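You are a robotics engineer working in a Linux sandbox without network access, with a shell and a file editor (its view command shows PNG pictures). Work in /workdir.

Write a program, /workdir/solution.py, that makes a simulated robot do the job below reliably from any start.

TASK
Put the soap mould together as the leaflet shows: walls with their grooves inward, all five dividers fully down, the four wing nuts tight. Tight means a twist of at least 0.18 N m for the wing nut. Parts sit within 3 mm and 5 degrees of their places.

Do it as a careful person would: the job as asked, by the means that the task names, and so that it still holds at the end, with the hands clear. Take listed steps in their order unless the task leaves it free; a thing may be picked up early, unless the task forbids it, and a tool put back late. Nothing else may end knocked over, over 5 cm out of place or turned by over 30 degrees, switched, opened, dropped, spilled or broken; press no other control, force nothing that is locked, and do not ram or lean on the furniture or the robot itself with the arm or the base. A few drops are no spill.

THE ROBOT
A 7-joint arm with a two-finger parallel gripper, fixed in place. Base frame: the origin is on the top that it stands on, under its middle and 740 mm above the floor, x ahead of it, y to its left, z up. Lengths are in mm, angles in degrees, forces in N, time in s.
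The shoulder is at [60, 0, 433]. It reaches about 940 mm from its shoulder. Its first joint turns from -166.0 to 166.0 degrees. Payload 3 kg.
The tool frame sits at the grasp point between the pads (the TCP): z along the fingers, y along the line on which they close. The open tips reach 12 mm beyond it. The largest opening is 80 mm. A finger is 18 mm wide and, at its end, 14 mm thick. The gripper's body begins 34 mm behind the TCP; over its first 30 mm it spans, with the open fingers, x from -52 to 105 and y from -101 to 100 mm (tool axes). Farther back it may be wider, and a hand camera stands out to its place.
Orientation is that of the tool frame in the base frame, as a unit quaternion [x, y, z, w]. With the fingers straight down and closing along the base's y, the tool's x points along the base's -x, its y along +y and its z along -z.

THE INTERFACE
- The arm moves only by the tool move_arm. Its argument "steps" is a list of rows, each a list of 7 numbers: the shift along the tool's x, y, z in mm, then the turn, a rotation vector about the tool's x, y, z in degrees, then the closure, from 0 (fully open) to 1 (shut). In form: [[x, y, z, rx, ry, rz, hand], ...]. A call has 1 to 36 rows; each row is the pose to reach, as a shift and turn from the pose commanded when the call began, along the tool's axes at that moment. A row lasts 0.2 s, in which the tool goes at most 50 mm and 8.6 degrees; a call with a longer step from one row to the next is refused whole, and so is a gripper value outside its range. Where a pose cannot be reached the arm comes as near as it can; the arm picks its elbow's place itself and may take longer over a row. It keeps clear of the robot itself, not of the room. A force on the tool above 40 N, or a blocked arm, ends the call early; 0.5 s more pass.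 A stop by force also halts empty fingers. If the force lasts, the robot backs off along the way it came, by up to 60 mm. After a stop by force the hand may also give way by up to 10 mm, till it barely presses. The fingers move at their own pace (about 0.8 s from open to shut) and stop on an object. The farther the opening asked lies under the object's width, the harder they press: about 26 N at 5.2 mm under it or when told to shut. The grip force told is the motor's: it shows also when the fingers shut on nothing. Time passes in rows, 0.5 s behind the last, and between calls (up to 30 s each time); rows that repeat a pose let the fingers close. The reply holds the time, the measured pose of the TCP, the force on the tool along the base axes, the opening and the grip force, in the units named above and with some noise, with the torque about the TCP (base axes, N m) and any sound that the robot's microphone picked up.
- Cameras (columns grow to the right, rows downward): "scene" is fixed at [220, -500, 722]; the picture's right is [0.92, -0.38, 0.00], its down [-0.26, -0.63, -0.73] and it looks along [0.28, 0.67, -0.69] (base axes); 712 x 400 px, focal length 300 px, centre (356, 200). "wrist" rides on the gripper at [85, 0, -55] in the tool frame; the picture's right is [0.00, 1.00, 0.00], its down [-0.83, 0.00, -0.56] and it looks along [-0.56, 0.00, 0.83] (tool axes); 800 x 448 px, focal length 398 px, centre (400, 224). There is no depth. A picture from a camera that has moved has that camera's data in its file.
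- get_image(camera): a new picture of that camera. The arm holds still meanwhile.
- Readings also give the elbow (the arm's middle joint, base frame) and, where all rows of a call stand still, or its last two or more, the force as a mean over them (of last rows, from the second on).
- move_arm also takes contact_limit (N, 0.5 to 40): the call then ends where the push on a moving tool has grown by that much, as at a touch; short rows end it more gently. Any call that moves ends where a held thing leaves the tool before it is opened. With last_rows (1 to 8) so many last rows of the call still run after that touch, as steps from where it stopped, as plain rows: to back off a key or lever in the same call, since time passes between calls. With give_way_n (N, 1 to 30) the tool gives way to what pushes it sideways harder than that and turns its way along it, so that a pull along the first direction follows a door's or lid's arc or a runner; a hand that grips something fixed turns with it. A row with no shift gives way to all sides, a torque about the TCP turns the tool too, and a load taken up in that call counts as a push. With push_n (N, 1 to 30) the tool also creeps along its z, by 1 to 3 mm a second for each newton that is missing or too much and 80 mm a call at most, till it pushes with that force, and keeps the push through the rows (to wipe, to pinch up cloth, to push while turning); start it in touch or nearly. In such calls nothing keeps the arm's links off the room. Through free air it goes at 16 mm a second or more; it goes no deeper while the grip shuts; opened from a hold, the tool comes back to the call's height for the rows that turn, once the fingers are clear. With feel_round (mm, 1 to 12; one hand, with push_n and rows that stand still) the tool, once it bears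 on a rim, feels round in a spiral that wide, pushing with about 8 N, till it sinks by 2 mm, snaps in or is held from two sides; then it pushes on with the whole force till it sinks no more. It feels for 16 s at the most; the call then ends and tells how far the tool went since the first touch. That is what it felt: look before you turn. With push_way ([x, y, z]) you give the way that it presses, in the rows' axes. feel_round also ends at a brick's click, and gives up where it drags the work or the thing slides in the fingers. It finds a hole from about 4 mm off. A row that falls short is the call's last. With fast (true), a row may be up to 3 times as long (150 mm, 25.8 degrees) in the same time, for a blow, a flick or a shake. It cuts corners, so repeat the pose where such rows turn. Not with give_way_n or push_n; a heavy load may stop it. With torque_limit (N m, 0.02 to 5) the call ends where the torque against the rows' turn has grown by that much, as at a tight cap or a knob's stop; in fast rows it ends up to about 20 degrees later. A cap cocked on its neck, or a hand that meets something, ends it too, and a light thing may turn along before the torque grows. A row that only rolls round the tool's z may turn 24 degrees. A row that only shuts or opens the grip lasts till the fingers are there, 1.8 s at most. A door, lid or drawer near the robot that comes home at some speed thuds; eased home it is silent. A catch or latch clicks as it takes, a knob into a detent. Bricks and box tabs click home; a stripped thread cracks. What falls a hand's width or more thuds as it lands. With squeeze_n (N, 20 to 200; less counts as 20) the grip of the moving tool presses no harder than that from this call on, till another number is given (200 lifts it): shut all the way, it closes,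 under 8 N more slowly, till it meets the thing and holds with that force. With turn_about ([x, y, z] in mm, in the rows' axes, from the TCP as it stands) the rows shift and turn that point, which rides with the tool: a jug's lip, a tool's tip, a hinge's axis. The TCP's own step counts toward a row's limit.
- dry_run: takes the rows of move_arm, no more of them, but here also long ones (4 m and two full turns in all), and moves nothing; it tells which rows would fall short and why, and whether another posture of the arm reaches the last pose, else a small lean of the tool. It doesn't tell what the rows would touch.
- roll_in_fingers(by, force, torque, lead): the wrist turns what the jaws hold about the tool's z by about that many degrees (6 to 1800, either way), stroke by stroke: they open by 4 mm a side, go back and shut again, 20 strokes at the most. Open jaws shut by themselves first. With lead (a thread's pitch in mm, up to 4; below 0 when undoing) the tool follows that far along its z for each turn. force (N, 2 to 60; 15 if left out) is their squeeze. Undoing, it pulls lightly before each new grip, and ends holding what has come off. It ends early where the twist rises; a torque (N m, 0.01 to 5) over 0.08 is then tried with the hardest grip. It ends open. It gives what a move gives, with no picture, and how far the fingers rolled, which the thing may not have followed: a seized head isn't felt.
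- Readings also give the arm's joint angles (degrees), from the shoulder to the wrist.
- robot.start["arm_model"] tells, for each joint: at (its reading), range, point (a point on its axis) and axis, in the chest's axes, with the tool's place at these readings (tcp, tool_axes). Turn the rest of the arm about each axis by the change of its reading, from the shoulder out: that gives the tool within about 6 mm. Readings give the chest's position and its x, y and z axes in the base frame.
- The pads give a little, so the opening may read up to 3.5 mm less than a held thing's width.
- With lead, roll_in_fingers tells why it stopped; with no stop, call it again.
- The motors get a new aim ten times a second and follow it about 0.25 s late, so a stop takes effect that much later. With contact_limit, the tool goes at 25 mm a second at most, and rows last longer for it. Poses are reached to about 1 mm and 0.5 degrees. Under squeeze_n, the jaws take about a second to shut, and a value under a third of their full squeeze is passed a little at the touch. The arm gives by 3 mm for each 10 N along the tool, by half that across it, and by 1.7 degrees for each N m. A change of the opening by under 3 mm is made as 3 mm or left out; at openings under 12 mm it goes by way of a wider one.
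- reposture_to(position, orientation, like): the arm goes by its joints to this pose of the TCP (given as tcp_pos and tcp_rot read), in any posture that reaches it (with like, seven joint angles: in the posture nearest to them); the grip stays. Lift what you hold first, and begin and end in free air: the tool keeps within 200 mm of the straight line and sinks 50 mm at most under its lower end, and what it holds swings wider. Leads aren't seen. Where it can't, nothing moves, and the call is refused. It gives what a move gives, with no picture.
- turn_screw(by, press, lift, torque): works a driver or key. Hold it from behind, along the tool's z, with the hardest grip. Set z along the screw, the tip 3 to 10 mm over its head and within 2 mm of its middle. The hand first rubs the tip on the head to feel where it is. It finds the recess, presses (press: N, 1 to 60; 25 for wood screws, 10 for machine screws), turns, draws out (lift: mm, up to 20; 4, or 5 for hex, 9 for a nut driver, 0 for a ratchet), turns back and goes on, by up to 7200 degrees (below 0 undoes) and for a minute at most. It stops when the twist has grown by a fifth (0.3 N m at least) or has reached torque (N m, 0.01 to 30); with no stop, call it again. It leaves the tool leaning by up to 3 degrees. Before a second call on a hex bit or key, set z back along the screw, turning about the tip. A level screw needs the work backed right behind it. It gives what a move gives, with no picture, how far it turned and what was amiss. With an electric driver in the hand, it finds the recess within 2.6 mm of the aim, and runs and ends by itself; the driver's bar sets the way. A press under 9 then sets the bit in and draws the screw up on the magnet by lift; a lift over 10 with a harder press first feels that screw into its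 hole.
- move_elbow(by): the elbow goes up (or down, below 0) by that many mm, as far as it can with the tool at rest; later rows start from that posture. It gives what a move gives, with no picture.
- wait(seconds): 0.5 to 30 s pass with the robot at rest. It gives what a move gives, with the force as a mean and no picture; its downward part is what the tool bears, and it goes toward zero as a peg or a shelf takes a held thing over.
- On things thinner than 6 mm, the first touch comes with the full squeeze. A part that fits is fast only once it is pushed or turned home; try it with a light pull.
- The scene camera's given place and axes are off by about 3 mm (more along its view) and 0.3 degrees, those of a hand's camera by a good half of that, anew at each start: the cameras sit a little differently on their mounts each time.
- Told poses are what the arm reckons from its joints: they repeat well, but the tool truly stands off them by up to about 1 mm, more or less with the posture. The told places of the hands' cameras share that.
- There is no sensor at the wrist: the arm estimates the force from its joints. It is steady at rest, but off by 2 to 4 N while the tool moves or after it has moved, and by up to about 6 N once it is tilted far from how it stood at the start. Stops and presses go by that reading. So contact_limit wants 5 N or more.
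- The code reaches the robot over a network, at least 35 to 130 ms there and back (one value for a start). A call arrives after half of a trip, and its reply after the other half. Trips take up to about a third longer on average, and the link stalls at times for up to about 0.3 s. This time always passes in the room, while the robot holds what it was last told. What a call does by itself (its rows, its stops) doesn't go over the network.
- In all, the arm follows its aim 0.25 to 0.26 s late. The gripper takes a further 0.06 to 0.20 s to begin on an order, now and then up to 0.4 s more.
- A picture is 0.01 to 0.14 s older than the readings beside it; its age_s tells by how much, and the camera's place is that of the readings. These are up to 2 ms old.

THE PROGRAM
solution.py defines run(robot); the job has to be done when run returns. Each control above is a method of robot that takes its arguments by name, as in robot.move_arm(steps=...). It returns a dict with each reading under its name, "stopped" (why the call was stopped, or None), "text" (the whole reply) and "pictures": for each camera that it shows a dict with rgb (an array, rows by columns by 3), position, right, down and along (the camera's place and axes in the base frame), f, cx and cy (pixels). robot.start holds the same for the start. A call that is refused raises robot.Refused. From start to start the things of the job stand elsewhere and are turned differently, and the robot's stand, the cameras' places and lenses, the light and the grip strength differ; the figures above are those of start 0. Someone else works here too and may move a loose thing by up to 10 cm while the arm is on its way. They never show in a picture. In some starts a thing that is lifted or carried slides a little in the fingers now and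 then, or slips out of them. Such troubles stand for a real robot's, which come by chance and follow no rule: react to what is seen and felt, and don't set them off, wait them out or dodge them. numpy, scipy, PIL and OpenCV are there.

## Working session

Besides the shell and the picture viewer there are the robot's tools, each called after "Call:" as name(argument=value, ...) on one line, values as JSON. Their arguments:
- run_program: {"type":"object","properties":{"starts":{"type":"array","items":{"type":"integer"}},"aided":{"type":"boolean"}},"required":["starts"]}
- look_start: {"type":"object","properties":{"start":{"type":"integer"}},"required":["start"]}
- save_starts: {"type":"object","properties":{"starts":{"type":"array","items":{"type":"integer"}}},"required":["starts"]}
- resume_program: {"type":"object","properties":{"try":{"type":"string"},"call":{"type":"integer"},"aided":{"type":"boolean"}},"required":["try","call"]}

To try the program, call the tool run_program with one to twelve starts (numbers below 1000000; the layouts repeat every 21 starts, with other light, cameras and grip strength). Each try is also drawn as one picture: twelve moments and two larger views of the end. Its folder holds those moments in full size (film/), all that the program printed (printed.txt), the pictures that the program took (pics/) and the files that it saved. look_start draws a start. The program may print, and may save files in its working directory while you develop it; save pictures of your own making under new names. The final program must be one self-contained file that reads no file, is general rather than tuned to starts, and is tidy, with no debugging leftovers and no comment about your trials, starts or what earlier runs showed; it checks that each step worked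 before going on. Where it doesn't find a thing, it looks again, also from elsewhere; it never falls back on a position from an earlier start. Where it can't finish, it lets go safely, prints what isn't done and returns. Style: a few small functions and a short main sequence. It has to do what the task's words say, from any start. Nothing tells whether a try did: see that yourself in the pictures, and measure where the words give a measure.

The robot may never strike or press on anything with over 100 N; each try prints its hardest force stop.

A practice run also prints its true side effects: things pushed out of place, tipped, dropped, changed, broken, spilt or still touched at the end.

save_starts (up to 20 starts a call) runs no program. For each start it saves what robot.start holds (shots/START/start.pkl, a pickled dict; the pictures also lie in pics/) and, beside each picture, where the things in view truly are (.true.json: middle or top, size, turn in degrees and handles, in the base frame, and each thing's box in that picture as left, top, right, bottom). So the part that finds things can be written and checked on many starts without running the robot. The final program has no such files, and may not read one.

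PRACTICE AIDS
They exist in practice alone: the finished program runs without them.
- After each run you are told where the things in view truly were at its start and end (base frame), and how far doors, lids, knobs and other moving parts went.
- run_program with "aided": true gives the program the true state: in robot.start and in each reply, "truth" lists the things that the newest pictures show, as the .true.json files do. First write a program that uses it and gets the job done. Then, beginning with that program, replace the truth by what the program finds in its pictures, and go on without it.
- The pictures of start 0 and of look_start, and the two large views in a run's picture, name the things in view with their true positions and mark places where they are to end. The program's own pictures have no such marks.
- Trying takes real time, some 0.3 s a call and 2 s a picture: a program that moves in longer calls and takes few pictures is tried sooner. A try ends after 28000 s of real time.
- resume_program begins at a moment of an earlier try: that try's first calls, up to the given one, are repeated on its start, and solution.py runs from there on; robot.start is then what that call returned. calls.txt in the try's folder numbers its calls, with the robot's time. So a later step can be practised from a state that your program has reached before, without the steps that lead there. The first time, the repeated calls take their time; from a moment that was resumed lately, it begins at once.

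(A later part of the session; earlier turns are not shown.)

```bash
cd /workdir; cat src/f_parts.py; cat dev.py; cat stub.py; cat build.py
```

```text
# ---------------------------------------------------------------- walls and dividers

class Grasp:
    """A way to take a part by its faces: the tool's pose on it, and how far closing the jaws tips the part over."""

    def __init__(self, kind, spot, flip, pitch, tip, roll):
        self.grip = shift(spot[0], 0, spot[1]) @ turn(z=flip) @ DOWN @ turn(y=pitch)
        edge = shift(y=-np.sign(roll or tip) * kind.thickness / 2)
        self.tipped = edge @ turn(x=tip) @ inv(edge)
        self.opening = kind.thickness + 16 + 1.2 * abs(tip)
        self.cost = abs(spot[0]) / 20 + abs(pitch) / 8 + abs(tip) / 5 + kind.spots.index(spot) / 50
        self.slant = 0

    def way(self, part):
        """The tool's poses from off the part's top to the part."""
        return [part.pose @ offset @ self.tipped @ self.grip for offset in (shift(self.slant, 0, 110), shift(z=18), shift())]


def stage(pose):
    """0 for a part that stands upright, 1 for one on its end, 2 for one that lies."""
    return 0 if tilt(pose) < 25 else 1 if abs(pose[2, 0]) > 0.7 else 2


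def plan_grasp(bench, kind, part, quick=False):
    """The simplest grasp, and a seat for it, that the arm reaches with room to spare; or None."""
    if tilt(part.pose) > 62:
        return None
    roll = 0 if abs(part.pose[2, 1]) < 0.14 else np.sign(part.pose[2, 1])
    may_tip = kind.shape is LONG_WALL and not quick
    tips = np.arange(-28, 29, 4) if may_tip else -roll * np.arange(0, 1 + 28 * abs(roll), 7)
    spots, pitches = (kind.spots[:5], (-18, 0, 18)) if quick else (kind.spots, range(-30, 31, 6))
    grasps = [Grasp(kind, *how, roll) for how in itertools.product(spots, (0, 180), pitches, tips)]
    seats = [seat @ turn(z=yaw) for yaw in ((0,) if kind.is_wall else (0, 180)) for seat in bench.free_seats(kind)]
    least, best = np.inf, None
    for grasp in sorted(grasps, key=lambda grasp: grasp.cost):
        if grasp.cost >= least:
            break
        tool = grasp.way(part)[-1]
        if not bench.arm.chain.may_reach(tool):
            continue
        room = bench.room(tool, grasp.opening, part)
        cost = grasp.cost + max(8 - room, 0) / 2
        if room < 1.5 or cost >= least or bench.room(tool, kind.thickness, part, margin=1) < 0:
            continue
        outward = np.sign(part.pose[:2, 0] @ (tool[:2, 3] - SHOULDER))
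        for grasp.slant in outward * np.array([0, 30, 55, 75]):
            way = grasp.way(part)
            if bench.admits(*way) and (not stage(part.pose) or bench.admits(shift(z=30) @ way[0], way[0]) and all(
                    bench.room(pose, grasp.opening, part) > 1.5 for pose in straight(tool, way[0], 20))):
                places = [(seat, bench.base.pose @ seat @ grasp.grip) for seat in seats]
                seat = next((seat for seat, place in places if bench.room(place, kind.thickness + 12) > 3
                             and bench.arm.reaches(shift(z=80) @ place, place)), None)
                least, best = (least, best) if seat is None else (cost, (grasp, seat))
                break
    return best


def faces_away(part, view, others):
    """Does the picture show the grooves on the part's other side?"""
    turned = Thing(part.shape, part.pose @ turn(z=180))
    others = [other for other in others if other is not part]
    return support(turned, [view], others) > support(part, [view], others) + 0.02


def approach(bench, kind, part):
    """Brings the open hand over the part and measures it; returns a grasp and a seat for it, or None."""
    slack = (1, 3, 3, 3, 0.5, 0.5) if tilt(part.pose) > 10 else (3, 3, 0.5, 0.3, 0.3, 1.5)
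    for _ in range(2):
        plan = plan_grasp(bench, kind, part)
        if plan is None:
            return None
        bench.arm.jaws(plan[0].opening)
        bench.arm.travel(plan[0].way(part)[0], bench.cruise)
        if not faces_away(part, look_again(bench, part, slack, 0.42), bench.things):
            return plan
        part.pose = part.pose @ turn(z=180)
    raise Trouble(f"the grooves of the {kind.name} are not to be seen")


def take(bench, kind, part, grasp):
    """Grips the part and lifts it."""
    arm, way = bench.arm, grasp.way(part)
    arm.go(way[0])
    arm.go(*way[1:], contact_limit=10)
    arm.jaws(0)
    log("closed", arm.opening, arm.reply["grip_force"], arm.reply["ft_force"], as_row(inv(way[2]) @ arm.pose))
    if not max(kind.thickness - 3.5, 1) < arm.opening < kind.thickness + 2:
        raise Trouble(f"the fingers missed the {kind.name}")
    bench.loose.remove(part)
    bench.held = Held(kind.shape, grasp.grip)
    way = [shift(z=height) @ way[2] for height in (110, 18)] if stage(part.pose) else way
    arm.checked(arm.follow(straight(arm.aim, way[1], 6) + straight(way[1], way[0], 30)))


def in_fingers(view, held, pitches):
    """The held part as the picture shows it, its support, and whether it has slid since it was taken."""
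    part = Thing(held.shape, view.tool @ inv(held.taken))
    fit(part, [view], (0, 0.5, 0, 0.3, 0, 0.5), reaches=(5, 4, 3, 2))
    grip, marks = inv(part.pose) @ view.tool, Thing(held.shape.marks, part.pose)
    score = fit(marks, [view], (0.4, 0, 0.4, 0, 0.3, 0), reaches=(5, 4, 3, 2, 2))
    guesses = [Thing(marks.shape, shift(z=-drop) @ view.tool @ turn(y=pitch) @ inv(grip))
               for drop in range(-3, 16, 3) for pitch in pitches]
    slid, slid_score = ranked(guesses, [view], (1, 0, 2, 0, 2, 0), reaches=(8, 5, 3, 2, 2))[0]
    has_slid = slid_score > score + 0.12 and gap(slid.pose @ grip, view.tool) > 3
    part.pose = slid.pose if has_slid else marks.pose
    log("marks", score, as_row(inv(view.tool) @ marks.pose @ grip)[[0, 2, 4]], slid_score - score, as_row(inv(view.tool) @ slid.pose @ grip)[[0, 2, 4]])
    score = fit(part, [view], (0, 0.3, 0, 0.2, 0, 0.3), reaches=(3, 2, 2))
    free = Thing(held.shape, view.tool @ inv(held.taken))
    free_score = fit(free, [view], (1, 0.5, 1, 0.3, 0.5, 0.5), reaches=(14, 10, 7, 5, 3, 2, 2))
    return (free, free_score, True) if free_score > score + 0.08 else (part, score, has_slid)


def see_held(bench, pitches=(0, -4, 4, -8, 8)):
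    """Measures how the part sits in the fingers; returns the picture and the part in it."""
    arm, held = bench.arm, bench.held
    if arm.opening < 1:
        raise Trouble("a part has slipped out of the fingers")
    view = arm.look()
    part, score, has_slid = in_fingers(view, held, pitches)
    log("held", score, as_row(inv(view.tool) @ part.pose @ held.taken), has_slid, view=view, things=[part])
    if score < 0.35:
        raise Trouble("a part is not to be seen in the fingers")
    held.grip = inv(part.pose) @ view.tool
    held.taken = held.grip if has_slid else held.taken
    return view, part


def hover(bench, seat, height, see):
    """Brings the held thing over its seat and measures both; looks from higher up if the base has moved."""
    arm = bench.arm
    for _ in range(6):
        goal = bench.base.pose @ shift(z=height) @ seat @ bench.held.grip
        if gap(arm.aim, goal) > 70:
            arm.travel(shift(z=82 - height) @ goal, max(arm.aim[2, 3], bench.cruise))
        else:
            arm.go(lifted(goal, arm.aim[2, 3]), goal, contact_limit=10)
        old = bench.base.pose
        view, thing = see(bench)
        score = bench.refit_mould([view], [thing])
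        log("mould", score, as_row(inv(old) @ bench.base.pose), view=view, things=bench.mould + [thing])
        if score < 0.36:
            bench.base.pose, views = old, []
            for yaw in (0, 180, 90):
                pose = arm.facing(bench.base.middle, 340, heading(bench.board) + yaw, 34)
                if arm.reaches(pose):
                    arm.travel(pose, 220)
                    views.append(arm.look())
            follow_base(bench, views)
        elif gap(arm.aim, bench.base.pose @ shift(z=height) @ seat @ bench.held.grip) < 8:
            return
    raise Trouble("a part could not be brought over its place")


def level(bench, kind, seat):
    """Presses the held divider on the top of a wall, so that it sits straight in the fingers again."""
    arm, held = bench.arm, bench.held
    ledge = bench.base.pose @ shift(z=WALL_HEIGHT) @ turn(z=heading(seat)) @ shift(y=kind.ledge)
    tool = ledge @ held.taken
    arm.go(lifted(arm.aim, tool[2, 3] + 35))
    arm.go(shift(z=35) @ tool)
    arm.line(shift(z=-15) @ tool, step=3, contact_limit=12)
    log("levelled", as_row(inv(tool) @ arm.pose), arm.reply["ft_force"])
    held.taken = held.grip = shift(z=arm.pose[2, 3] - tool[2, 3]) @ held.taken
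    arm.go(shift(z=25) @ tool)


def blocked_end(bench, seat):
    """Which end of the held divider has stayed up: 1 or -1 along the seat's x, or 0 if it is level."""
    view, held = bench.arm.look(), bench.held
    guesses = [Thing(held.shape, view.tool @ turn(y=pitch) @ inv(held.grip)) for pitch in range(-21, 22, 7)]
    part, _ = ranked(guesses, [view], (1, 0.5, 3, 0.3, 3, 0.5), bench.mould, (8, 5, 3, 2, 2))[0]
    slope = (inv(bench.base.pose @ seat) @ part.pose)[2, 0]
    log("blocked", _, np.degrees(slope), view=view, things=[part])
    return np.sign(slope) * (abs(slope) > 0.09)


def insert(bench, kind, seat):
    """Lowers the held part into its seat and lets go of it."""
    arm, aside = bench.arm, 0.0
    for attempt in range(10):
        hover(bench, seat, kind.entry + 8, see_held)
        goal = bench.base.pose @ seat @ shift(aside) @ spiral(attempt) @ bench.held.grip
        arm.settle(shift(z=kind.entry + 4) @ goal, kind.shape.corners[:, 0].max())
        heights = [*np.arange(kind.entry + 2, kind.entry - 7, -2), 25, 6, 4, 2, 0, -1.5, -3]
        stopped = arm.follow([shift(z=height) @ goal for height in heights], contact_limit=10 + attempt)
        log("down", attempt, stopped, as_row(inv(goal) @ arm.pose), arm.reply["ft_force"])
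        if arm.opening < 1:
            break
        if 3 < arm.pose[2, 3] - goal[2, 3] < kind.entry - 10:
            end = 0 if kind.is_wall else blocked_end(bench, seat)
            aside -= 1.5 * end
            if not end:
                stopped = arm.line(shift(z=-10) @ goal, step=1.5, contact_limit=27)
                log("pushed", stopped, as_row(inv(goal) @ arm.pose), arm.reply["ft_force"])
        if arm.pose[2, 3] - goal[2, 3] < 4:
            arm.jaws(kind.thickness + 12)
            bench.held = None
            return arm.go(shift(z=80) @ goal)
        if not kind.is_wall:
            level(bench, kind, seat)
    raise Trouble(f"the {kind.name} does not go in")


def check_seated(bench, kind, seat):
    view = bench.arm.look()
    bench.refit_mould([view])
    guesses = [Thing(kind.shape, bench.base.pose @ seat @ shift(z=height)) for height in (0, 5, 10)]
    part, score = ranked(guesses, [view], (0.7, 0.7, 4, 0.5, 3, 0.3), bench.mould)[0]
    ends = carry(inv(bench.base.pose) @ part.pose, [(x, 0, 0) for x in kind.shape.corners[:, 0]])
    log("seated", score, as_row(inv(bench.base.pose @ seat) @ part.pose), ends[:, 2].max(), view=view, things=bench.mould + [part])
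    if score < 0.4 or ends[:, 2].max() > 4.5 or faces_away(part, view, bench.mould):
        bench.unsure.append(part)
        raise Trouble(f"the {kind.name} does not sit as it should")
    bench.seated.append((kind.shape, seat))
import pickle,sys,time,json,glob,os,importlib
import numpy as np,cv2
np.set_printoptions(precision=2,suppress=True,linewidth=170)
src=''.join(open(f).read() for f in sorted(glob.glob('/workdir/src/*.py')))
if not os.path.exists('/workdir/mould.py') or open('/workdir/mould.py').read()!=src: open('/workdir/mould.py','w').write(src)
sys.path.insert(0,'/workdir')
import mould as M
from mould import *
def overlay(view,things,sc=2,crop=None,others=()):
    im=cv2.resize(view.rgb.astype(np.uint8)[...,::-1],None,fx=sc,fy=sc,interpolation=cv2.INTER_CUBIC)
    allpx=[]
    for t in things:
        pts,px,nm=view.edges(t,[o for o in list(things)+list(others) if o is not t])
        allpx.append(px)
        for p in px: cv2.circle(im,tuple(((p+.5)*sc*8-4).round().astype(int)),6,(0,255,0),-1,cv2.LINE_AA,3)
    if crop:
        c=(np.vstack(allpx).mean(0)*sc).astype(int) if len(np.vstack(allpx)) else np.array([400,224])*sc
        im=cv2.getRectSubPix(im,(crop,crop),(float(c[0]),float(c[1])))
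    return im
def sheet(ims,cols,name='/workdir/pics/a.png'):
    h=max(i.shape[0] for i in ims); w=max(i.shape[1] for i in ims)
    out=np.zeros((h*((len(ims)+cols-1)//cols),w*cols,3),np.uint8)
    for k,i in enumerate(ims): out[(k//cols)*h:(k//cols)*h+i.shape[0],(k%cols)*w:(k%cols)*w+i.shape[1]]=i
    cv2.imwrite(name,out)
MOUNT0=shift(85,0,-55.3)@turn(y=-34.2)@turn(z=90)
def mkview(r,mount=MOUNT0):
    p=r['pictures']['wrist']; tool=camera_pose(p)@inv(MOUNT0); tool[:3,3]=r['tcp_pos']
    return View(p,tool,mount,r['opening'])
def bundle(views,things,slacks,reaches=(8,6,4,3,2,2,1.5,1.5),vs=(0.3,0.3,0.3,.03,.03,.03),ms=(3,3,3,.3,.3,.3),others=()):
    n=6*(1+len(things)+len(views))
    sig=np.r_[ms,np.ravel(slacks),np.tile(vs,len(views))]+1e-4; total=np.zeros(n)
    for reach in reaches:
        A=np.diag(1/sig**2); b=-total/sig**2; res=[]
        for i,v in enumerate(views):
            for j,t in enumerate(things):
                pts,nm,off,w=observe(v,t,[o for o in list(things)+list(others) if o is not t],reach)
                if not len(pts): continue
                J=np.zeros((len(pts),n))
                J[:,:6]=-slopes(v,v.camera,carry(inv(v.camera)@t.pose,pts),nm)
                J[:,6+6*j:12+6*j]=slopes(v,t.pose,pts,nm)
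                k=6*(1+len(things)+i)
                J[:,k:k+6]=-slopes(v,v.tool,carry(inv(v.tool)@t.pose,pts),nm)
                A+=J.T@(J*w[:,None]); b+=J.T@(w*off); res.append((w*off**2).sum()/w.sum() if w.sum()>0 else 0)
        d=np.linalg.solve(A,b); total+=d
        m=views[0].mount@twist(d[:6])
        for j,t in enumerate(things): t.pose=t.pose@twist(d[6+6*j:12+6*j])
        for i,v in enumerate(views):
            k=6*(1+len(things)+i); v.mount=m; v.tool=v.tool@twist(d[k:k+6])
    return total.reshape(-1,6),np.sqrt(np.diag(inv(A))).reshape(-1,6),np.sqrt(np.mean(res))
def truth_frame(s):
    T=[t for c in ('scene','wrist') for t in json.load(open(f'/workdir/shots/{s}/pics/000_{c}.true.json'))['things']]
    return frame_from(T),T
def frame_from(ts):
    ts=list({(t['name'],tuple(t['centre'])):t for t in ts}.values())
    ld=[t for t in ts if t['name']=='long divider']; cd=[t for t in ts if t['name']=='cross divider']
    yaw=(ld[0]['yaw']+90) if ld else (cd[0]['yaw']+180)
    R=turn(z=yaw)[:2,:2]
    b=[t for t in ts if t['name']=='mould base']
    if b: o=np.array(b[0]['centre'][:2])
    elif len(ld)==2: o=np.mean([t['centre'][:2] for t in ld],0)-R@[195.5,30]
    else: o=np.mean([t['centre'][:2] for t in cd],0)-R@[-255,61]
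    return shift(*o,28)@turn(z=yaw)
def pack(v): return dict(jpg=cv2.imencode('.png',v.rgb.astype(np.uint8),[cv2.IMWRITE_PNG_COMPRESSION,1])[1],f=v.focal,cx=v.centre[0]+.5,cy=v.centre[1]+.5,tool=v.tool,mount=v.mount,opening=v.opening)
def unpack(d): return View({**d,'rgb':cv2.imdecode(d['jpg'],1)} if 'jpg' in d else d,d['tool'],d['mount'],d['opening'])
def saved(s):
    D=pickle.load(open(f'/workdir/runs/0{13 if s<11 else 14}_start{s}/survey.pkl','rb'))
    return [unpack(v) for v in D['views']],unpack(D['scene']),shift(z=2)@D['B'],D['truth']
SH={'long wall':LONG_WALL,'end wall':END_WALL,'long divider':LONG_DIVIDER,'cross divider':CROSS_DIVIDER}
def true_things(T):
    return [Thing(SH[t['name']],shift(*t['centre'])@turn(z=t['yaw'])@shift(*-SH[t['name']].middle)) for t in T if t['name'] in SH]
NLOG=[0]
def log(*a,view=None,things=()):
    open('log.txt','a').write(('[%d] '%(NLOG[0]+1) if view is not None else '')+' '.join(('%.2f'%x if isinstance(x,float) else str(x)[:(16 if 'force on the tool changed' in str(x) else 300)]) for x in a)+'\n')
    if view is not None:
        NLOG[0]+=1
        pickle.dump((pack(view),[([k for k,v in vars(M).items() if v is t.shape][0],t.pose) for t in things]),open('v%03d_%s.pkl'%(NLOG[0],a[0]),'wb'))
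M.log=log
def load(path):
    d,ts=pickle.load(open(path,'rb')); return unpack(d),[Thing(getattr(M,n),p) for n,p in ts]
def aided_bench(robot,s):
    a=Arm(robot); V,S,B,T=saved(s%21); b=Bench(a); b.base=Thing(BASE,B); b.loose=true_things([t for t in T if t.get('tilt',0)<30])
    b.leaflet=[Thing(LEAFLET,B@shift(0,-148,-28)@turn(x=29.5))]
    a.line(lifted(a.pose,400)); views=[]
    for x,y,yw,lean in ((150,60,0,20),(60,60,180,15),(20,60,90,0),(-60,60,-60,10)):
        a.travel(a.facing(carry(B,(x,y,0)),290,heading(B)+yw,lean)); views.append(a.look())
    a.mount=calibrate(views,[b.base],[(5,5,.3,.05,.05,2)]); print('mount',as_row(inv(a.told_mount)@a.mount))
    return b,T
class Resumed:
    def __init__(s,robot,n):
        s.r=robot; st=pickle.load(open(f'/workdir/shots/{n%21}/start.pkl','rb'))
        s.start={**robot.start,**{k:st[k] for k in ('arm_model','chest position','chest axes')},'pictures':robot.get_image(camera='wrist')['pictures']}
    def __getattr__(s,n): return getattr(s.r,n)
def layout(robot):
    return int(np.argmin([norm(np.array(pickle.load(open(f'/workdir/shots/{n}/start.pkl','rb'))['tcp_pos'])-robot.start['tcp_pos']) for n in range(21)]))
class Enough(Exception): pass
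def cap_surveys(n):
    s0=M.survey; left=[n]
    def survey(b):
        left[0]-=1
        if left[0]<0: raise Enough()
        s0(b)
    M.survey=survey
import sys; sys.path.insert(0,'/workdir')
from dev import *
def run(robot):
    cap_surveys(16)
    try: M.run(robot)
    except Enough: print('ENOUGH')
import ast,glob,re,sys
src=''.join(open(f).read() for f in sorted(glob.glob('/workdir/src/*.py')))
def is_log(n): return isinstance(n,ast.Expr) and isinstance(n.value,ast.Call) and getattr(n.value.func,'id','')=='log'
drop=set()
for n in ast.walk(ast.parse(src)):
    if is_log(n) or isinstance(n,(ast.For,ast.If)) and all(map(is_log,n.body)) and not n.orelse: drop|=set(range(n.lineno,n.end_lineno+1))
out='\n'.join(l for i,l in enumerate(src.split('\n'),1) if i not in drop)
# assignments whose value only the logs read
tree=ast.parse(out); L=out.split('\n')
for f in ast.walk(tree):
    if isinstance(f,ast.FunctionDef):
        loads={n.id for n in ast.walk(f) if isinstance(n,ast.Name) and isinstance(n.ctx,ast.Load)}
        for n in ast.walk(f):
            if isinstance(n,ast.Name) and isinstance(n.ctx,ast.Store) and n.id not in loads and n.id!='_':
                if re.match(r'\s*%s = '%n.id,L[n.lineno-1]): L[n.lineno-1]=L[n.lineno-1].replace(n.id+' = ','',1)
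                else: print('unused',f.name,n.id,n.lineno)
        for a in f.args.args:
            if a.arg not in loads and a.arg!='self': print('unused arg',f.name,a.arg)
out=re.sub(r'\n{4,}','\n\n\n','\n'.join(L))
tree=ast.parse(out); names={n.id for n in ast.walk(tree) if isinstance(n,ast.Name) and isinstance(n.ctx,ast.Load)}|{n.attr for n in ast.walk(tree) if isinstance(n,ast.Attribute) and isinstance(n.ctx,ast.Load)}
for n in ast.walk(tree):
    if isinstance(n,(ast.FunctionDef,ast.ClassDef)) and n.name not in names and not n.name.startswith('__') and n.name!='run': print('unused def',n.name)
    if isinstance(n,ast.Attribute) and isinstance(n.ctx,ast.Store) and n.attr not in names: print('unused attr',n.attr)
for n in tree.body:
    if isinstance(n,ast.Assign):
        for t in ast.walk(n.targets[0]):
            if isinstance(t,ast.Name) and t.id not in names: print('unused const',t.id)
assert 'log(' not in out.replace('np.log(','')
open('/workdir/tidy.py','w').write(out); print(len(out.split('\n')),'lines; over 125:',[i for i,l in enumerate(out.split('\n'),1) if len(l)>125])
```

```bash
cd /workdir; cat src/ff_fallen.py; cat src/h_main.py; cat t45.py | head -30
```

```text
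# ---------------------------------------------------------------- fallen walls and dividers

RESTS = [turn(), turn(y=90), turn(y=-90), turn(x=90), turn(x=-90)]


def rests_for(kind, grip):
    """The ways in which a part so held can be set down, each with a cost: upright, on its end or flat."""
    ways = []
    for rest in RESTS:
        tool = rest @ grip
        steady = stage(rest) != 1 or kind.is_wall and tool[2, 3] + kind.shape.corners[:, 0].max() > 60
        if steady and abs(tool[2, 1]) < 0.5 and tilt(tool @ DOWN) < 62:
            ways.append((70 * stage(rest) + tilt(tool @ DOWN), rest))
    return sorted(ways, key=lambda pair: pair[0])


def part_pinches(bench, kind, part, quick=False):
    """Ways to take a part by two opposite sides, the best first: the tool's pose, its opening and the hold."""
    ways, leans = [], (-55, -40, 40, 55) if quick else range(-60, 61, 5)
    for (axis, width, points), side, lean in itertools.product(kind.holds, (1, -1), leans):
        across = side * part.pose[:3, axis]
        yaw, slope = np.degrees([np.arctan2(-across[0], across[1]), np.arcsin(across[2])])
        grip = inv(part.pose) @ turn(z=yaw) @ turn(x=slope) @ DOWN @ turn(y=lean)
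        slants = list(itertools.product((0, 12, -12, 22, -22), (0, 8, -8))) if axis and not quick else [(0, 0)]
        for point in points if abs(slope) < 35 else ():
            grip[:3, 3] = point
            for (cost, rest), (skew, roll) in itertools.product(rests_for(kind, grip)[:1], slants):
                cost += abs(skew) + 1.5 * abs(roll) + 1.3 * max(abs(lean) - 45, 0) + abs(point[0]) / 6
                cost -= rest[2, 0] * point[0] / 8 + min(part.pose[2, 0] * point[0], 50) / 4
                if not quick or stage(rest) < stage(part.pose):
                    ways.append((cost, (axis, width, point), yaw + skew, slope + roll, lean, skew, roll))
    for _, (axis, width, point), yaw, slope, lean, skew, roll in sorted(ways, key=lambda way: way[0]):
        rotation, place = turn(z=yaw) @ turn(x=slope) @ DOWN @ turn(y=lean), carry(part.pose, point)
        opening = min(width + (12 if axis else 6) + 0.55 * abs(skew), 80)
        fingers = place + np.outer((-1, 1), rotation[:3, 1]) * (opening / 2 + 14)
        board = BOARD_TOP * (BOARD.depth(carry(inv(bench.board), fingers) * (1, 1, 0)).min() < 10)
        ground = max(max(ground_under(part), board) + place[2] - fingers[:, 2].min(), place[2] - 8)
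        bite = place[2] + kind.thickness / 2 - ground - 0.8 - width / 2 * abs(np.sin(np.radians(roll)))
        if bite > min(kind.thickness / 2, 4) - 0.3 + max(abs(skew) - 12, 0):
            tool = pinching(place, ground, rotation)
            if (can_go(bench, tool, opening, part, [part]) and bench.room(tool, opening, None, [part], 1) > 0.7
                    and bench.room(tool, width, part, margin=1) > 0):
                yield tool, opening, (axis, point)


def square_up(held, axis, point):
    """Closing jaws turn the held part until its axis lies along theirs, and centre it."""
    pose = inv(held.grip)
    pose = turn(*np.degrees(np.cross(pose[:3, axis], (0, np.sign(pose[1, axis]), 0)))) @ pose
    held.grip = inv(shift(y=-carry(pose, point)[1]) @ pose)


def see_pinched(bench):
    """Measures a held part that may have swung about the pads."""
    view, held = bench.arm.look(), bench.held
    guesses = [Thing(held.shape, view.tool @ shift(z=8) @ turn(y=pitch) @ shift(z=-8) @ inv(held.grip))
               for pitch in (0, 5, -5, 12, -12, 20, -20, 30, -30, 42, -42, 55, -55)]
    closing = abs(held.grip[:3, 1]).round()
    firm = 0.3 if held.shape in (LONG_WALL, END_WALL) else 3
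    slack = np.r_[3 - 2 * closing, firm + (5 - firm) * closing]
    part, score = ranked(guesses, [view], slack, reaches=(14, 10, 6, 4, 3, 2, 2))[0]
    log("swung", score, as_row(inv(view.tool) @ part.pose @ held.grip), view=view, things=[part])
    if bench.arm.opening < 1 or score < 0.35:
        raise Trouble("a part has slipped in the fingers")
    held.grip = inv(part.pose) @ view.tool


def may_be_taken(bench, kind, part):
    """Could the part be taken from there, for its seat or for the next step toward upright?"""
    if not stage(part.pose):
        return plan_grasp(bench, kind, part, quick=True) is not None
    return any(part_pinches(bench, kind, part, quick=True))


def can_release(bench, pose):
    """Can the hand bring its part to that pose, or as near as its fingertips allow, and open?"""
    tool = pose @ bench.held.grip
    return can_go(bench, lifted(tool, BOARD_TOP + tip_depth(tool)), min(bench.arm.opening + 16, 80))


def resting_place(bench, kind):
    """A pose for the held part on a free spot of the board, if possible one from which it can be taken again."""
    grip, hand = bench.held.grip, bench.arm.pose[:2, 3]
    spots = [bench.board @ shift(x, y) for x, y in itertools.product(range(-330, 331, 30), range(-63, 188, 25))]
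    spots.sort(key=lambda spot: norm(spot[:2, 3] - hand) / 3 + abs(norm(spot[:2, 3] - SHOULDER) - 550)
               + abs((inv(bench.board) @ spot)[1, 3] - 100))
    rests = [rest for _, rest in rests_for(kind, grip)]
    for choosy, rest in [*itertools.product((True, False), rests), (False, DOWN @ inv(grip))]:
        for spot, yaw in itertools.product(spots, range(0, 360, 30)):
            part = Thing(kind.shape, spot @ turn(z=yaw) @ resting(kind.shape, rest, 0))
            corners = carry(inv(bench.board) @ part.pose, kind.shape.corners)[:, :2]
            if ((abs(corners - (0, 55)) < (355, 155)).all() and is_clear(part, bench.things + bench.racks, 16)
                    and can_release(bench, part.pose) and (not choosy or may_be_taken(bench, kind, part))):
                return part.pose
    raise Trouble(f"there is no free spot for the {kind.name}")


def put_aside(bench, kind):
    """Sets the held part down on the board, as near to upright as the hand allows."""
    arm, pose = bench.arm, None
    for _ in range(4):
        see_pinched(bench)
        if pose is None or not can_release(bench, pose):
            pose = resting_place(bench, kind)
            log("place", carry(inv(bench.board) @ pose, kind.shape.middle), pose[2, :3], tilt(pose @ bench.held.grip @ DOWN))
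        above = shift(z=100) @ pose @ bench.held.grip
        if gap(arm.aim, above) < 15:
            break
        swing = norm(carry(inv(bench.held.grip), kind.shape.corners), axis=1).max()
        arm.travel(above, max(above[2, 3], bench.cruise, swing + 95 if gap(arm.aim, above) > 50 else 0))
    return set_down(bench, pose)


def turn_over(bench, kind, part):
    """Takes up a part that cannot be gripped from its top, and sets it down a step nearer to that."""
    for tool, opening, (axis, point) in part_pinches(bench, kind, part):
        log("hold", axis, point, opening, tilt(tool @ DOWN), as_row(inv(part.pose) @ tool))
        pinch(bench, part, tool, opening, True)
        square_up(bench.held, axis, point)
        bench.arm.go(shift(z=100) @ tool, step=20)
        return put_aside(bench, kind)
    return None


def slid(bench, part, yaw, far):
    """The part slid that way and that far, or until it meets something."""
    others = [(thing, min(distance(part, thing), 0)) for thing in bench.things
              if thing is not part and near(part, thing, far)]
    moved = part
    for _ in range(0, far, 5):
        ahead = Thing(part.shape, shift(*turn(z=yaw)[:3, 0] * 5) @ moved.pose)
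        if any(overlap(ahead, thing, 1.2 - depth) for thing, depth in others):
            break
        moved = ahead
    return moved


def awkwardness(bench, part, moved):
    """How hard the part would be to get at, so moved: too far, too near, off the board or close to others."""
    away = norm(moved.middle[:2] - SHOULDER)
    outside = abs(carry(inv(bench.board), moved.middle)[:2] - (0, 55)) - (310, 120)
    crowd = sum(max(35 - distance(moved, thing), 0) for thing in bench.things
                if thing is not part and thing.shape is not NUT and near(moved, thing, 35))
    return 2 * max(away - 720, 330 - away, 0) + 2 * outside.clip(0).sum() + crowd - norm(moved.middle - part.middle) / 2


def sweeps(bench, kind, part, flat):
    """Ways for the shut fingers to drag a flat part by its top, or to push a leaning one by its end: a pose and a shift."""
    end, along = kind.shape.corners[:, 0].max(), heading(part.pose)
    places = [slid(bench, part, along + yaw, far) for yaw in range(0, 360, 30 if flat else 180) for far in (40, 80)]
    ways = [moved.middle - part.middle for moved in sorted(places, key=lambda moved: awkwardness(bench, part, moved))]
    nearer = -np.sign(part.pose[:2, 0] @ (part.middle[:2] - SHOULDER))
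    for way in [way for way in ways if norm(way) > 12]:
        behind = -np.sign(way @ part.pose[:3, 0]) * (end + 20)
        xs = nearer * end * np.array([0.85, 0.4, 0, -0.4, -0.85]) if flat else [behind]
        sides = (bearing(part.middle), along + 90, along - 90)
        for x, z, lean, side, yaw in itertools.product(xs, (22, 10, 34), (0, 14, 27, 36), sides, (180, 0, 90, -90)):
            point = carry(part.pose, (x, 0, z)) + (0, 0, kind.thickness / 2 if flat else -4)
            rotation = turn(z=side) @ turn(y=-lean) @ turn(z=along - side + yaw) @ DOWN
            yield shift(*point) @ shift(z=tip_depth(rotation)) @ rotation, way * (1 if flat else 1 + 4 / norm(way))


def nudge(bench, kind, part):
    """Shifts a part that cannot be gripped where it is; returns whether there was a way to."""
    arm, flat = bench.arm, abs(part.pose[2, 1]) > 0.9
    for tool, way in sweeps(bench, kind, part, flat):
        if all(can_go(bench, shift(*way * share) @ tool, 0, part) for share in (0, 1, 0.33, 0.66)):
            log("nudge", flat, carry(inv(part.pose), tool[:3, 3]), tilt(tool @ DOWN), way @ bench.board[:3, :3])
            arm.jaws(0)
            arm.travel(shift(z=115) @ tool, bench.cruise)
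            arm.go(shift(z=15) @ tool, contact_limit=8)
            arm.line(shift(z=-6 * flat) @ tool, step=3, contact_limit=5)
            press = {"push_n": 6, "push_way": (-arm.aim[2, :3]).tolist()} if flat else {}
            stopped = arm.follow([arm.aim] * 2 + straight(arm.aim, shift(*way) @ arm.aim, 5), contact_limit=14, **press)
            log("nudged", stopped, (arm.pose - tool)[:3, 3] @ bench.board[:3, :3], arm.reply["ft_force"])
            arm.shunned.append(tool)
            arm.go(shift(*-2 * unit(way)) @ shift(z=6) @ arm.pose, lifted(arm.pose, bench.cruise))
            survey(bench)
            return True
    return False


def place(bench, kind):
    """Puts one part of this kind in its place."""
    for _ in range(7):
        parts = sorted((part for part in bench.loose if part.shape is kind.shape),
                       key=lambda part: norm(part.middle - bench.base.middle))
        parts = [part for part in parts if stage(part.pose) == 1] or parts
        for part in parts:
            plan = approach(bench, kind, part)
            if plan:
                take(bench, kind, part, plan[0])
                insert(bench, kind, plan[1])
                return check_seated(bench, kind, plan[1])
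        parts.sort(key=lambda part: -tilt(part.pose))
        if not any(step(bench, kind, part) for step in (turn_over, nudge) for part in parts):
            break
    raise Trouble(f"a {kind.name} is missing or cannot be gripped")


# ---------------------------------------------------------------- the job

def put_away(bench):
    """Sets down what the hand still holds."""
    arm, held = bench.arm, bench.held
    arm.line(lifted(arm.pose, 170))
    if held.shape is NUT:
        pose = lying_place(bench, Thing(NUT, arm.pose @ inv(held.grip)), False)
        arm.travel(shift(z=115) @ pose @ held.grip)
        set_down(bench, pose)
    else:
        put_aside(bench, next(kind for kind in KINDS if kind.shape is held.shape))


def let_go(bench):
    """Frees the hand and lifts it clear; a thing for which no free spot is found is lowered till it rests."""
    arm = bench.arm
    if bench.held and arm.opening > 1:
        log("STILL HELD")
        try:
            put_away(bench)
        except Trouble:
            arm.line(shift(z=BOARD_TOP - arm.pose[2, 3]) @ arm.pose, step=5, contact_limit=8)
    bench.held = None
    arm.jaws(max(arm.opening + 12, 80 * (1 - arm.closure)))
    arm.line(lifted(arm.pose, bench.cruise + 55))


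def persist(bench, step, *arguments):
    """Does a step; after a mishap it looks over the bench and begins the step anew. Returns whether it worked."""
    for _ in range(6):
        try:
            if bench.muddled:
                let_go(bench)
                survey(bench)
                bench.muddled = False
            step(bench, *arguments)
            return True
        except (Trouble, bench.arm.robot.Refused) as trouble:
            log("TROUBLE", step.__name__, trouble, bench.arm.reply["time"], bench.arm.pose[:3, 3], bench.arm.opening)
            bench.muddled, bench.trouble = True, trouble
    return False


def look_over(bench):
    """Checks from above that all parts still sit in their places."""
    views = bench.look_round(bench.base.middle, 340, 2)
    bench.refit_mould(views)
    parts = bench.mould
    scores = [support(part, views, parts, 3) for part in parts]
    log("final", np.array(scores))
    if min(scores) < 0.15:
        raise Trouble("a part is no longer in its place")


def assemble(bench):
    """Takes the leaflet's steps in their order; returns what is left undone."""
    persist(bench, stand_nuts)
    for index, kind in enumerate(KINDS):
        while bench.free_seats(kind):
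            if not persist(bench, place, kind):
                return [f"the {kind.name}s" for kind in KINDS[index:]] + ["the wing nuts"]
    loose = sum(not persist(bench, fasten, stud) for stud in (STUDS[0], STUDS[3], STUDS[1], STUDS[2]))
    if loose:
        return [f"{loose} of the wing nuts"]
    return [] if persist(bench, look_over) else ["the last check"]


def run(robot):
    bench = Bench(Arm(robot))
    undone = assemble(bench)
    try:
        let_go(bench)
    except (Trouble, robot.Refused) as trouble:
        print(f"The hand is not clear: {trouble}.")
    print(f"Not done: {', '.join(undone)} ({bench.trouble})." if undone else "The mould is together.")
from dev import *
from t33 import off_bench
from collections import Counter
M.log=lambda *a,**k:None
np.set_printoptions(precision=0)
def racks(b): b.racks=[Thing(RACK,p.pose@shift(s*k.rack)) for k in KINDS for s in (-1,1) for p in b.loose if p.shape is k.shape and k.rack]
def case(s,k,x,y,yaw,roll,ground):
    b=off_bench(s); racks(b); kind=KINDS[k]
    for kk in KINDS[:k]:
        b.loose=[p for p in b.loose if p.shape is not kk.shape]; b.seated+=[(kk.shape,q) for q in kk.seats]
    part=Thing(kind.shape,shift(z=-8)@b.board@shift(x,y)@turn(z=yaw)@resting(kind.shape,turn(x=roll),ground))
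    b.seated+=[(kind.shape,q) for q in kind.seats[1:]]; b.loose=[p for p in b.loose if not overlap(p,part) and p.shape is not kind.shape]+[part]
    return b,kind,part
CASES=((2,0,400,110,75.7,95,0),(17,0,300,35,90,-90,8),(4,0,300,35,90,90,8),(4,1,-255,-58,0,90,20),(15,1,-255,-58,0,-90,20),(4,2,255,30,90,90,8),(15,2,195,30,90,-90,20),(4,3,-255,140,0,-90,8),(15,3,-255,40,0,90,20),(1,3,-255,40,0,40,8))
if __name__=='__main__':
  for c in CASES:
    b,kind,part=case(*c); C=Counter()
    for t,o,h in part_pinches(b,kind,part):
        if not b.arm.chain.may_reach(t): C['far']+=1; continue
        if b.room(t,o,part,(),2)<=1.5:
            hand=Thing(HAND,t); fs=[Thing(JAWS[side],t@shift(y=side*o/2)) for side in (-1,1)]
            if hand.bounds[0][2]-8<1.5: C['hand low']+=1; continue
            for nm,piece in (('hand',hand),('fing',fs[0]),('fing',fs[1])):
                hit=[th for th in [*b.things,*b.leaflet,*b.racks,PLINTH] if (piece is hand or th is not part) and near(piece,th,2) and distance(piece,th)<=1.5]
                if hit: C[nm+'-'+([k for k,v in vars(M).items() if v is hit[0].shape]+['plinth'])[0]]+=1; break
            continue
        if not b.arm.reaches(t): C['no ik']+=1; continue
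        if not b.arm.reaches(shift(z=115)@t): C['no ik above']+=1; continue
        if not b.admits(shift(z=115)@t,t): C['wrist']+=1; continue
        C['ok']+=1
```

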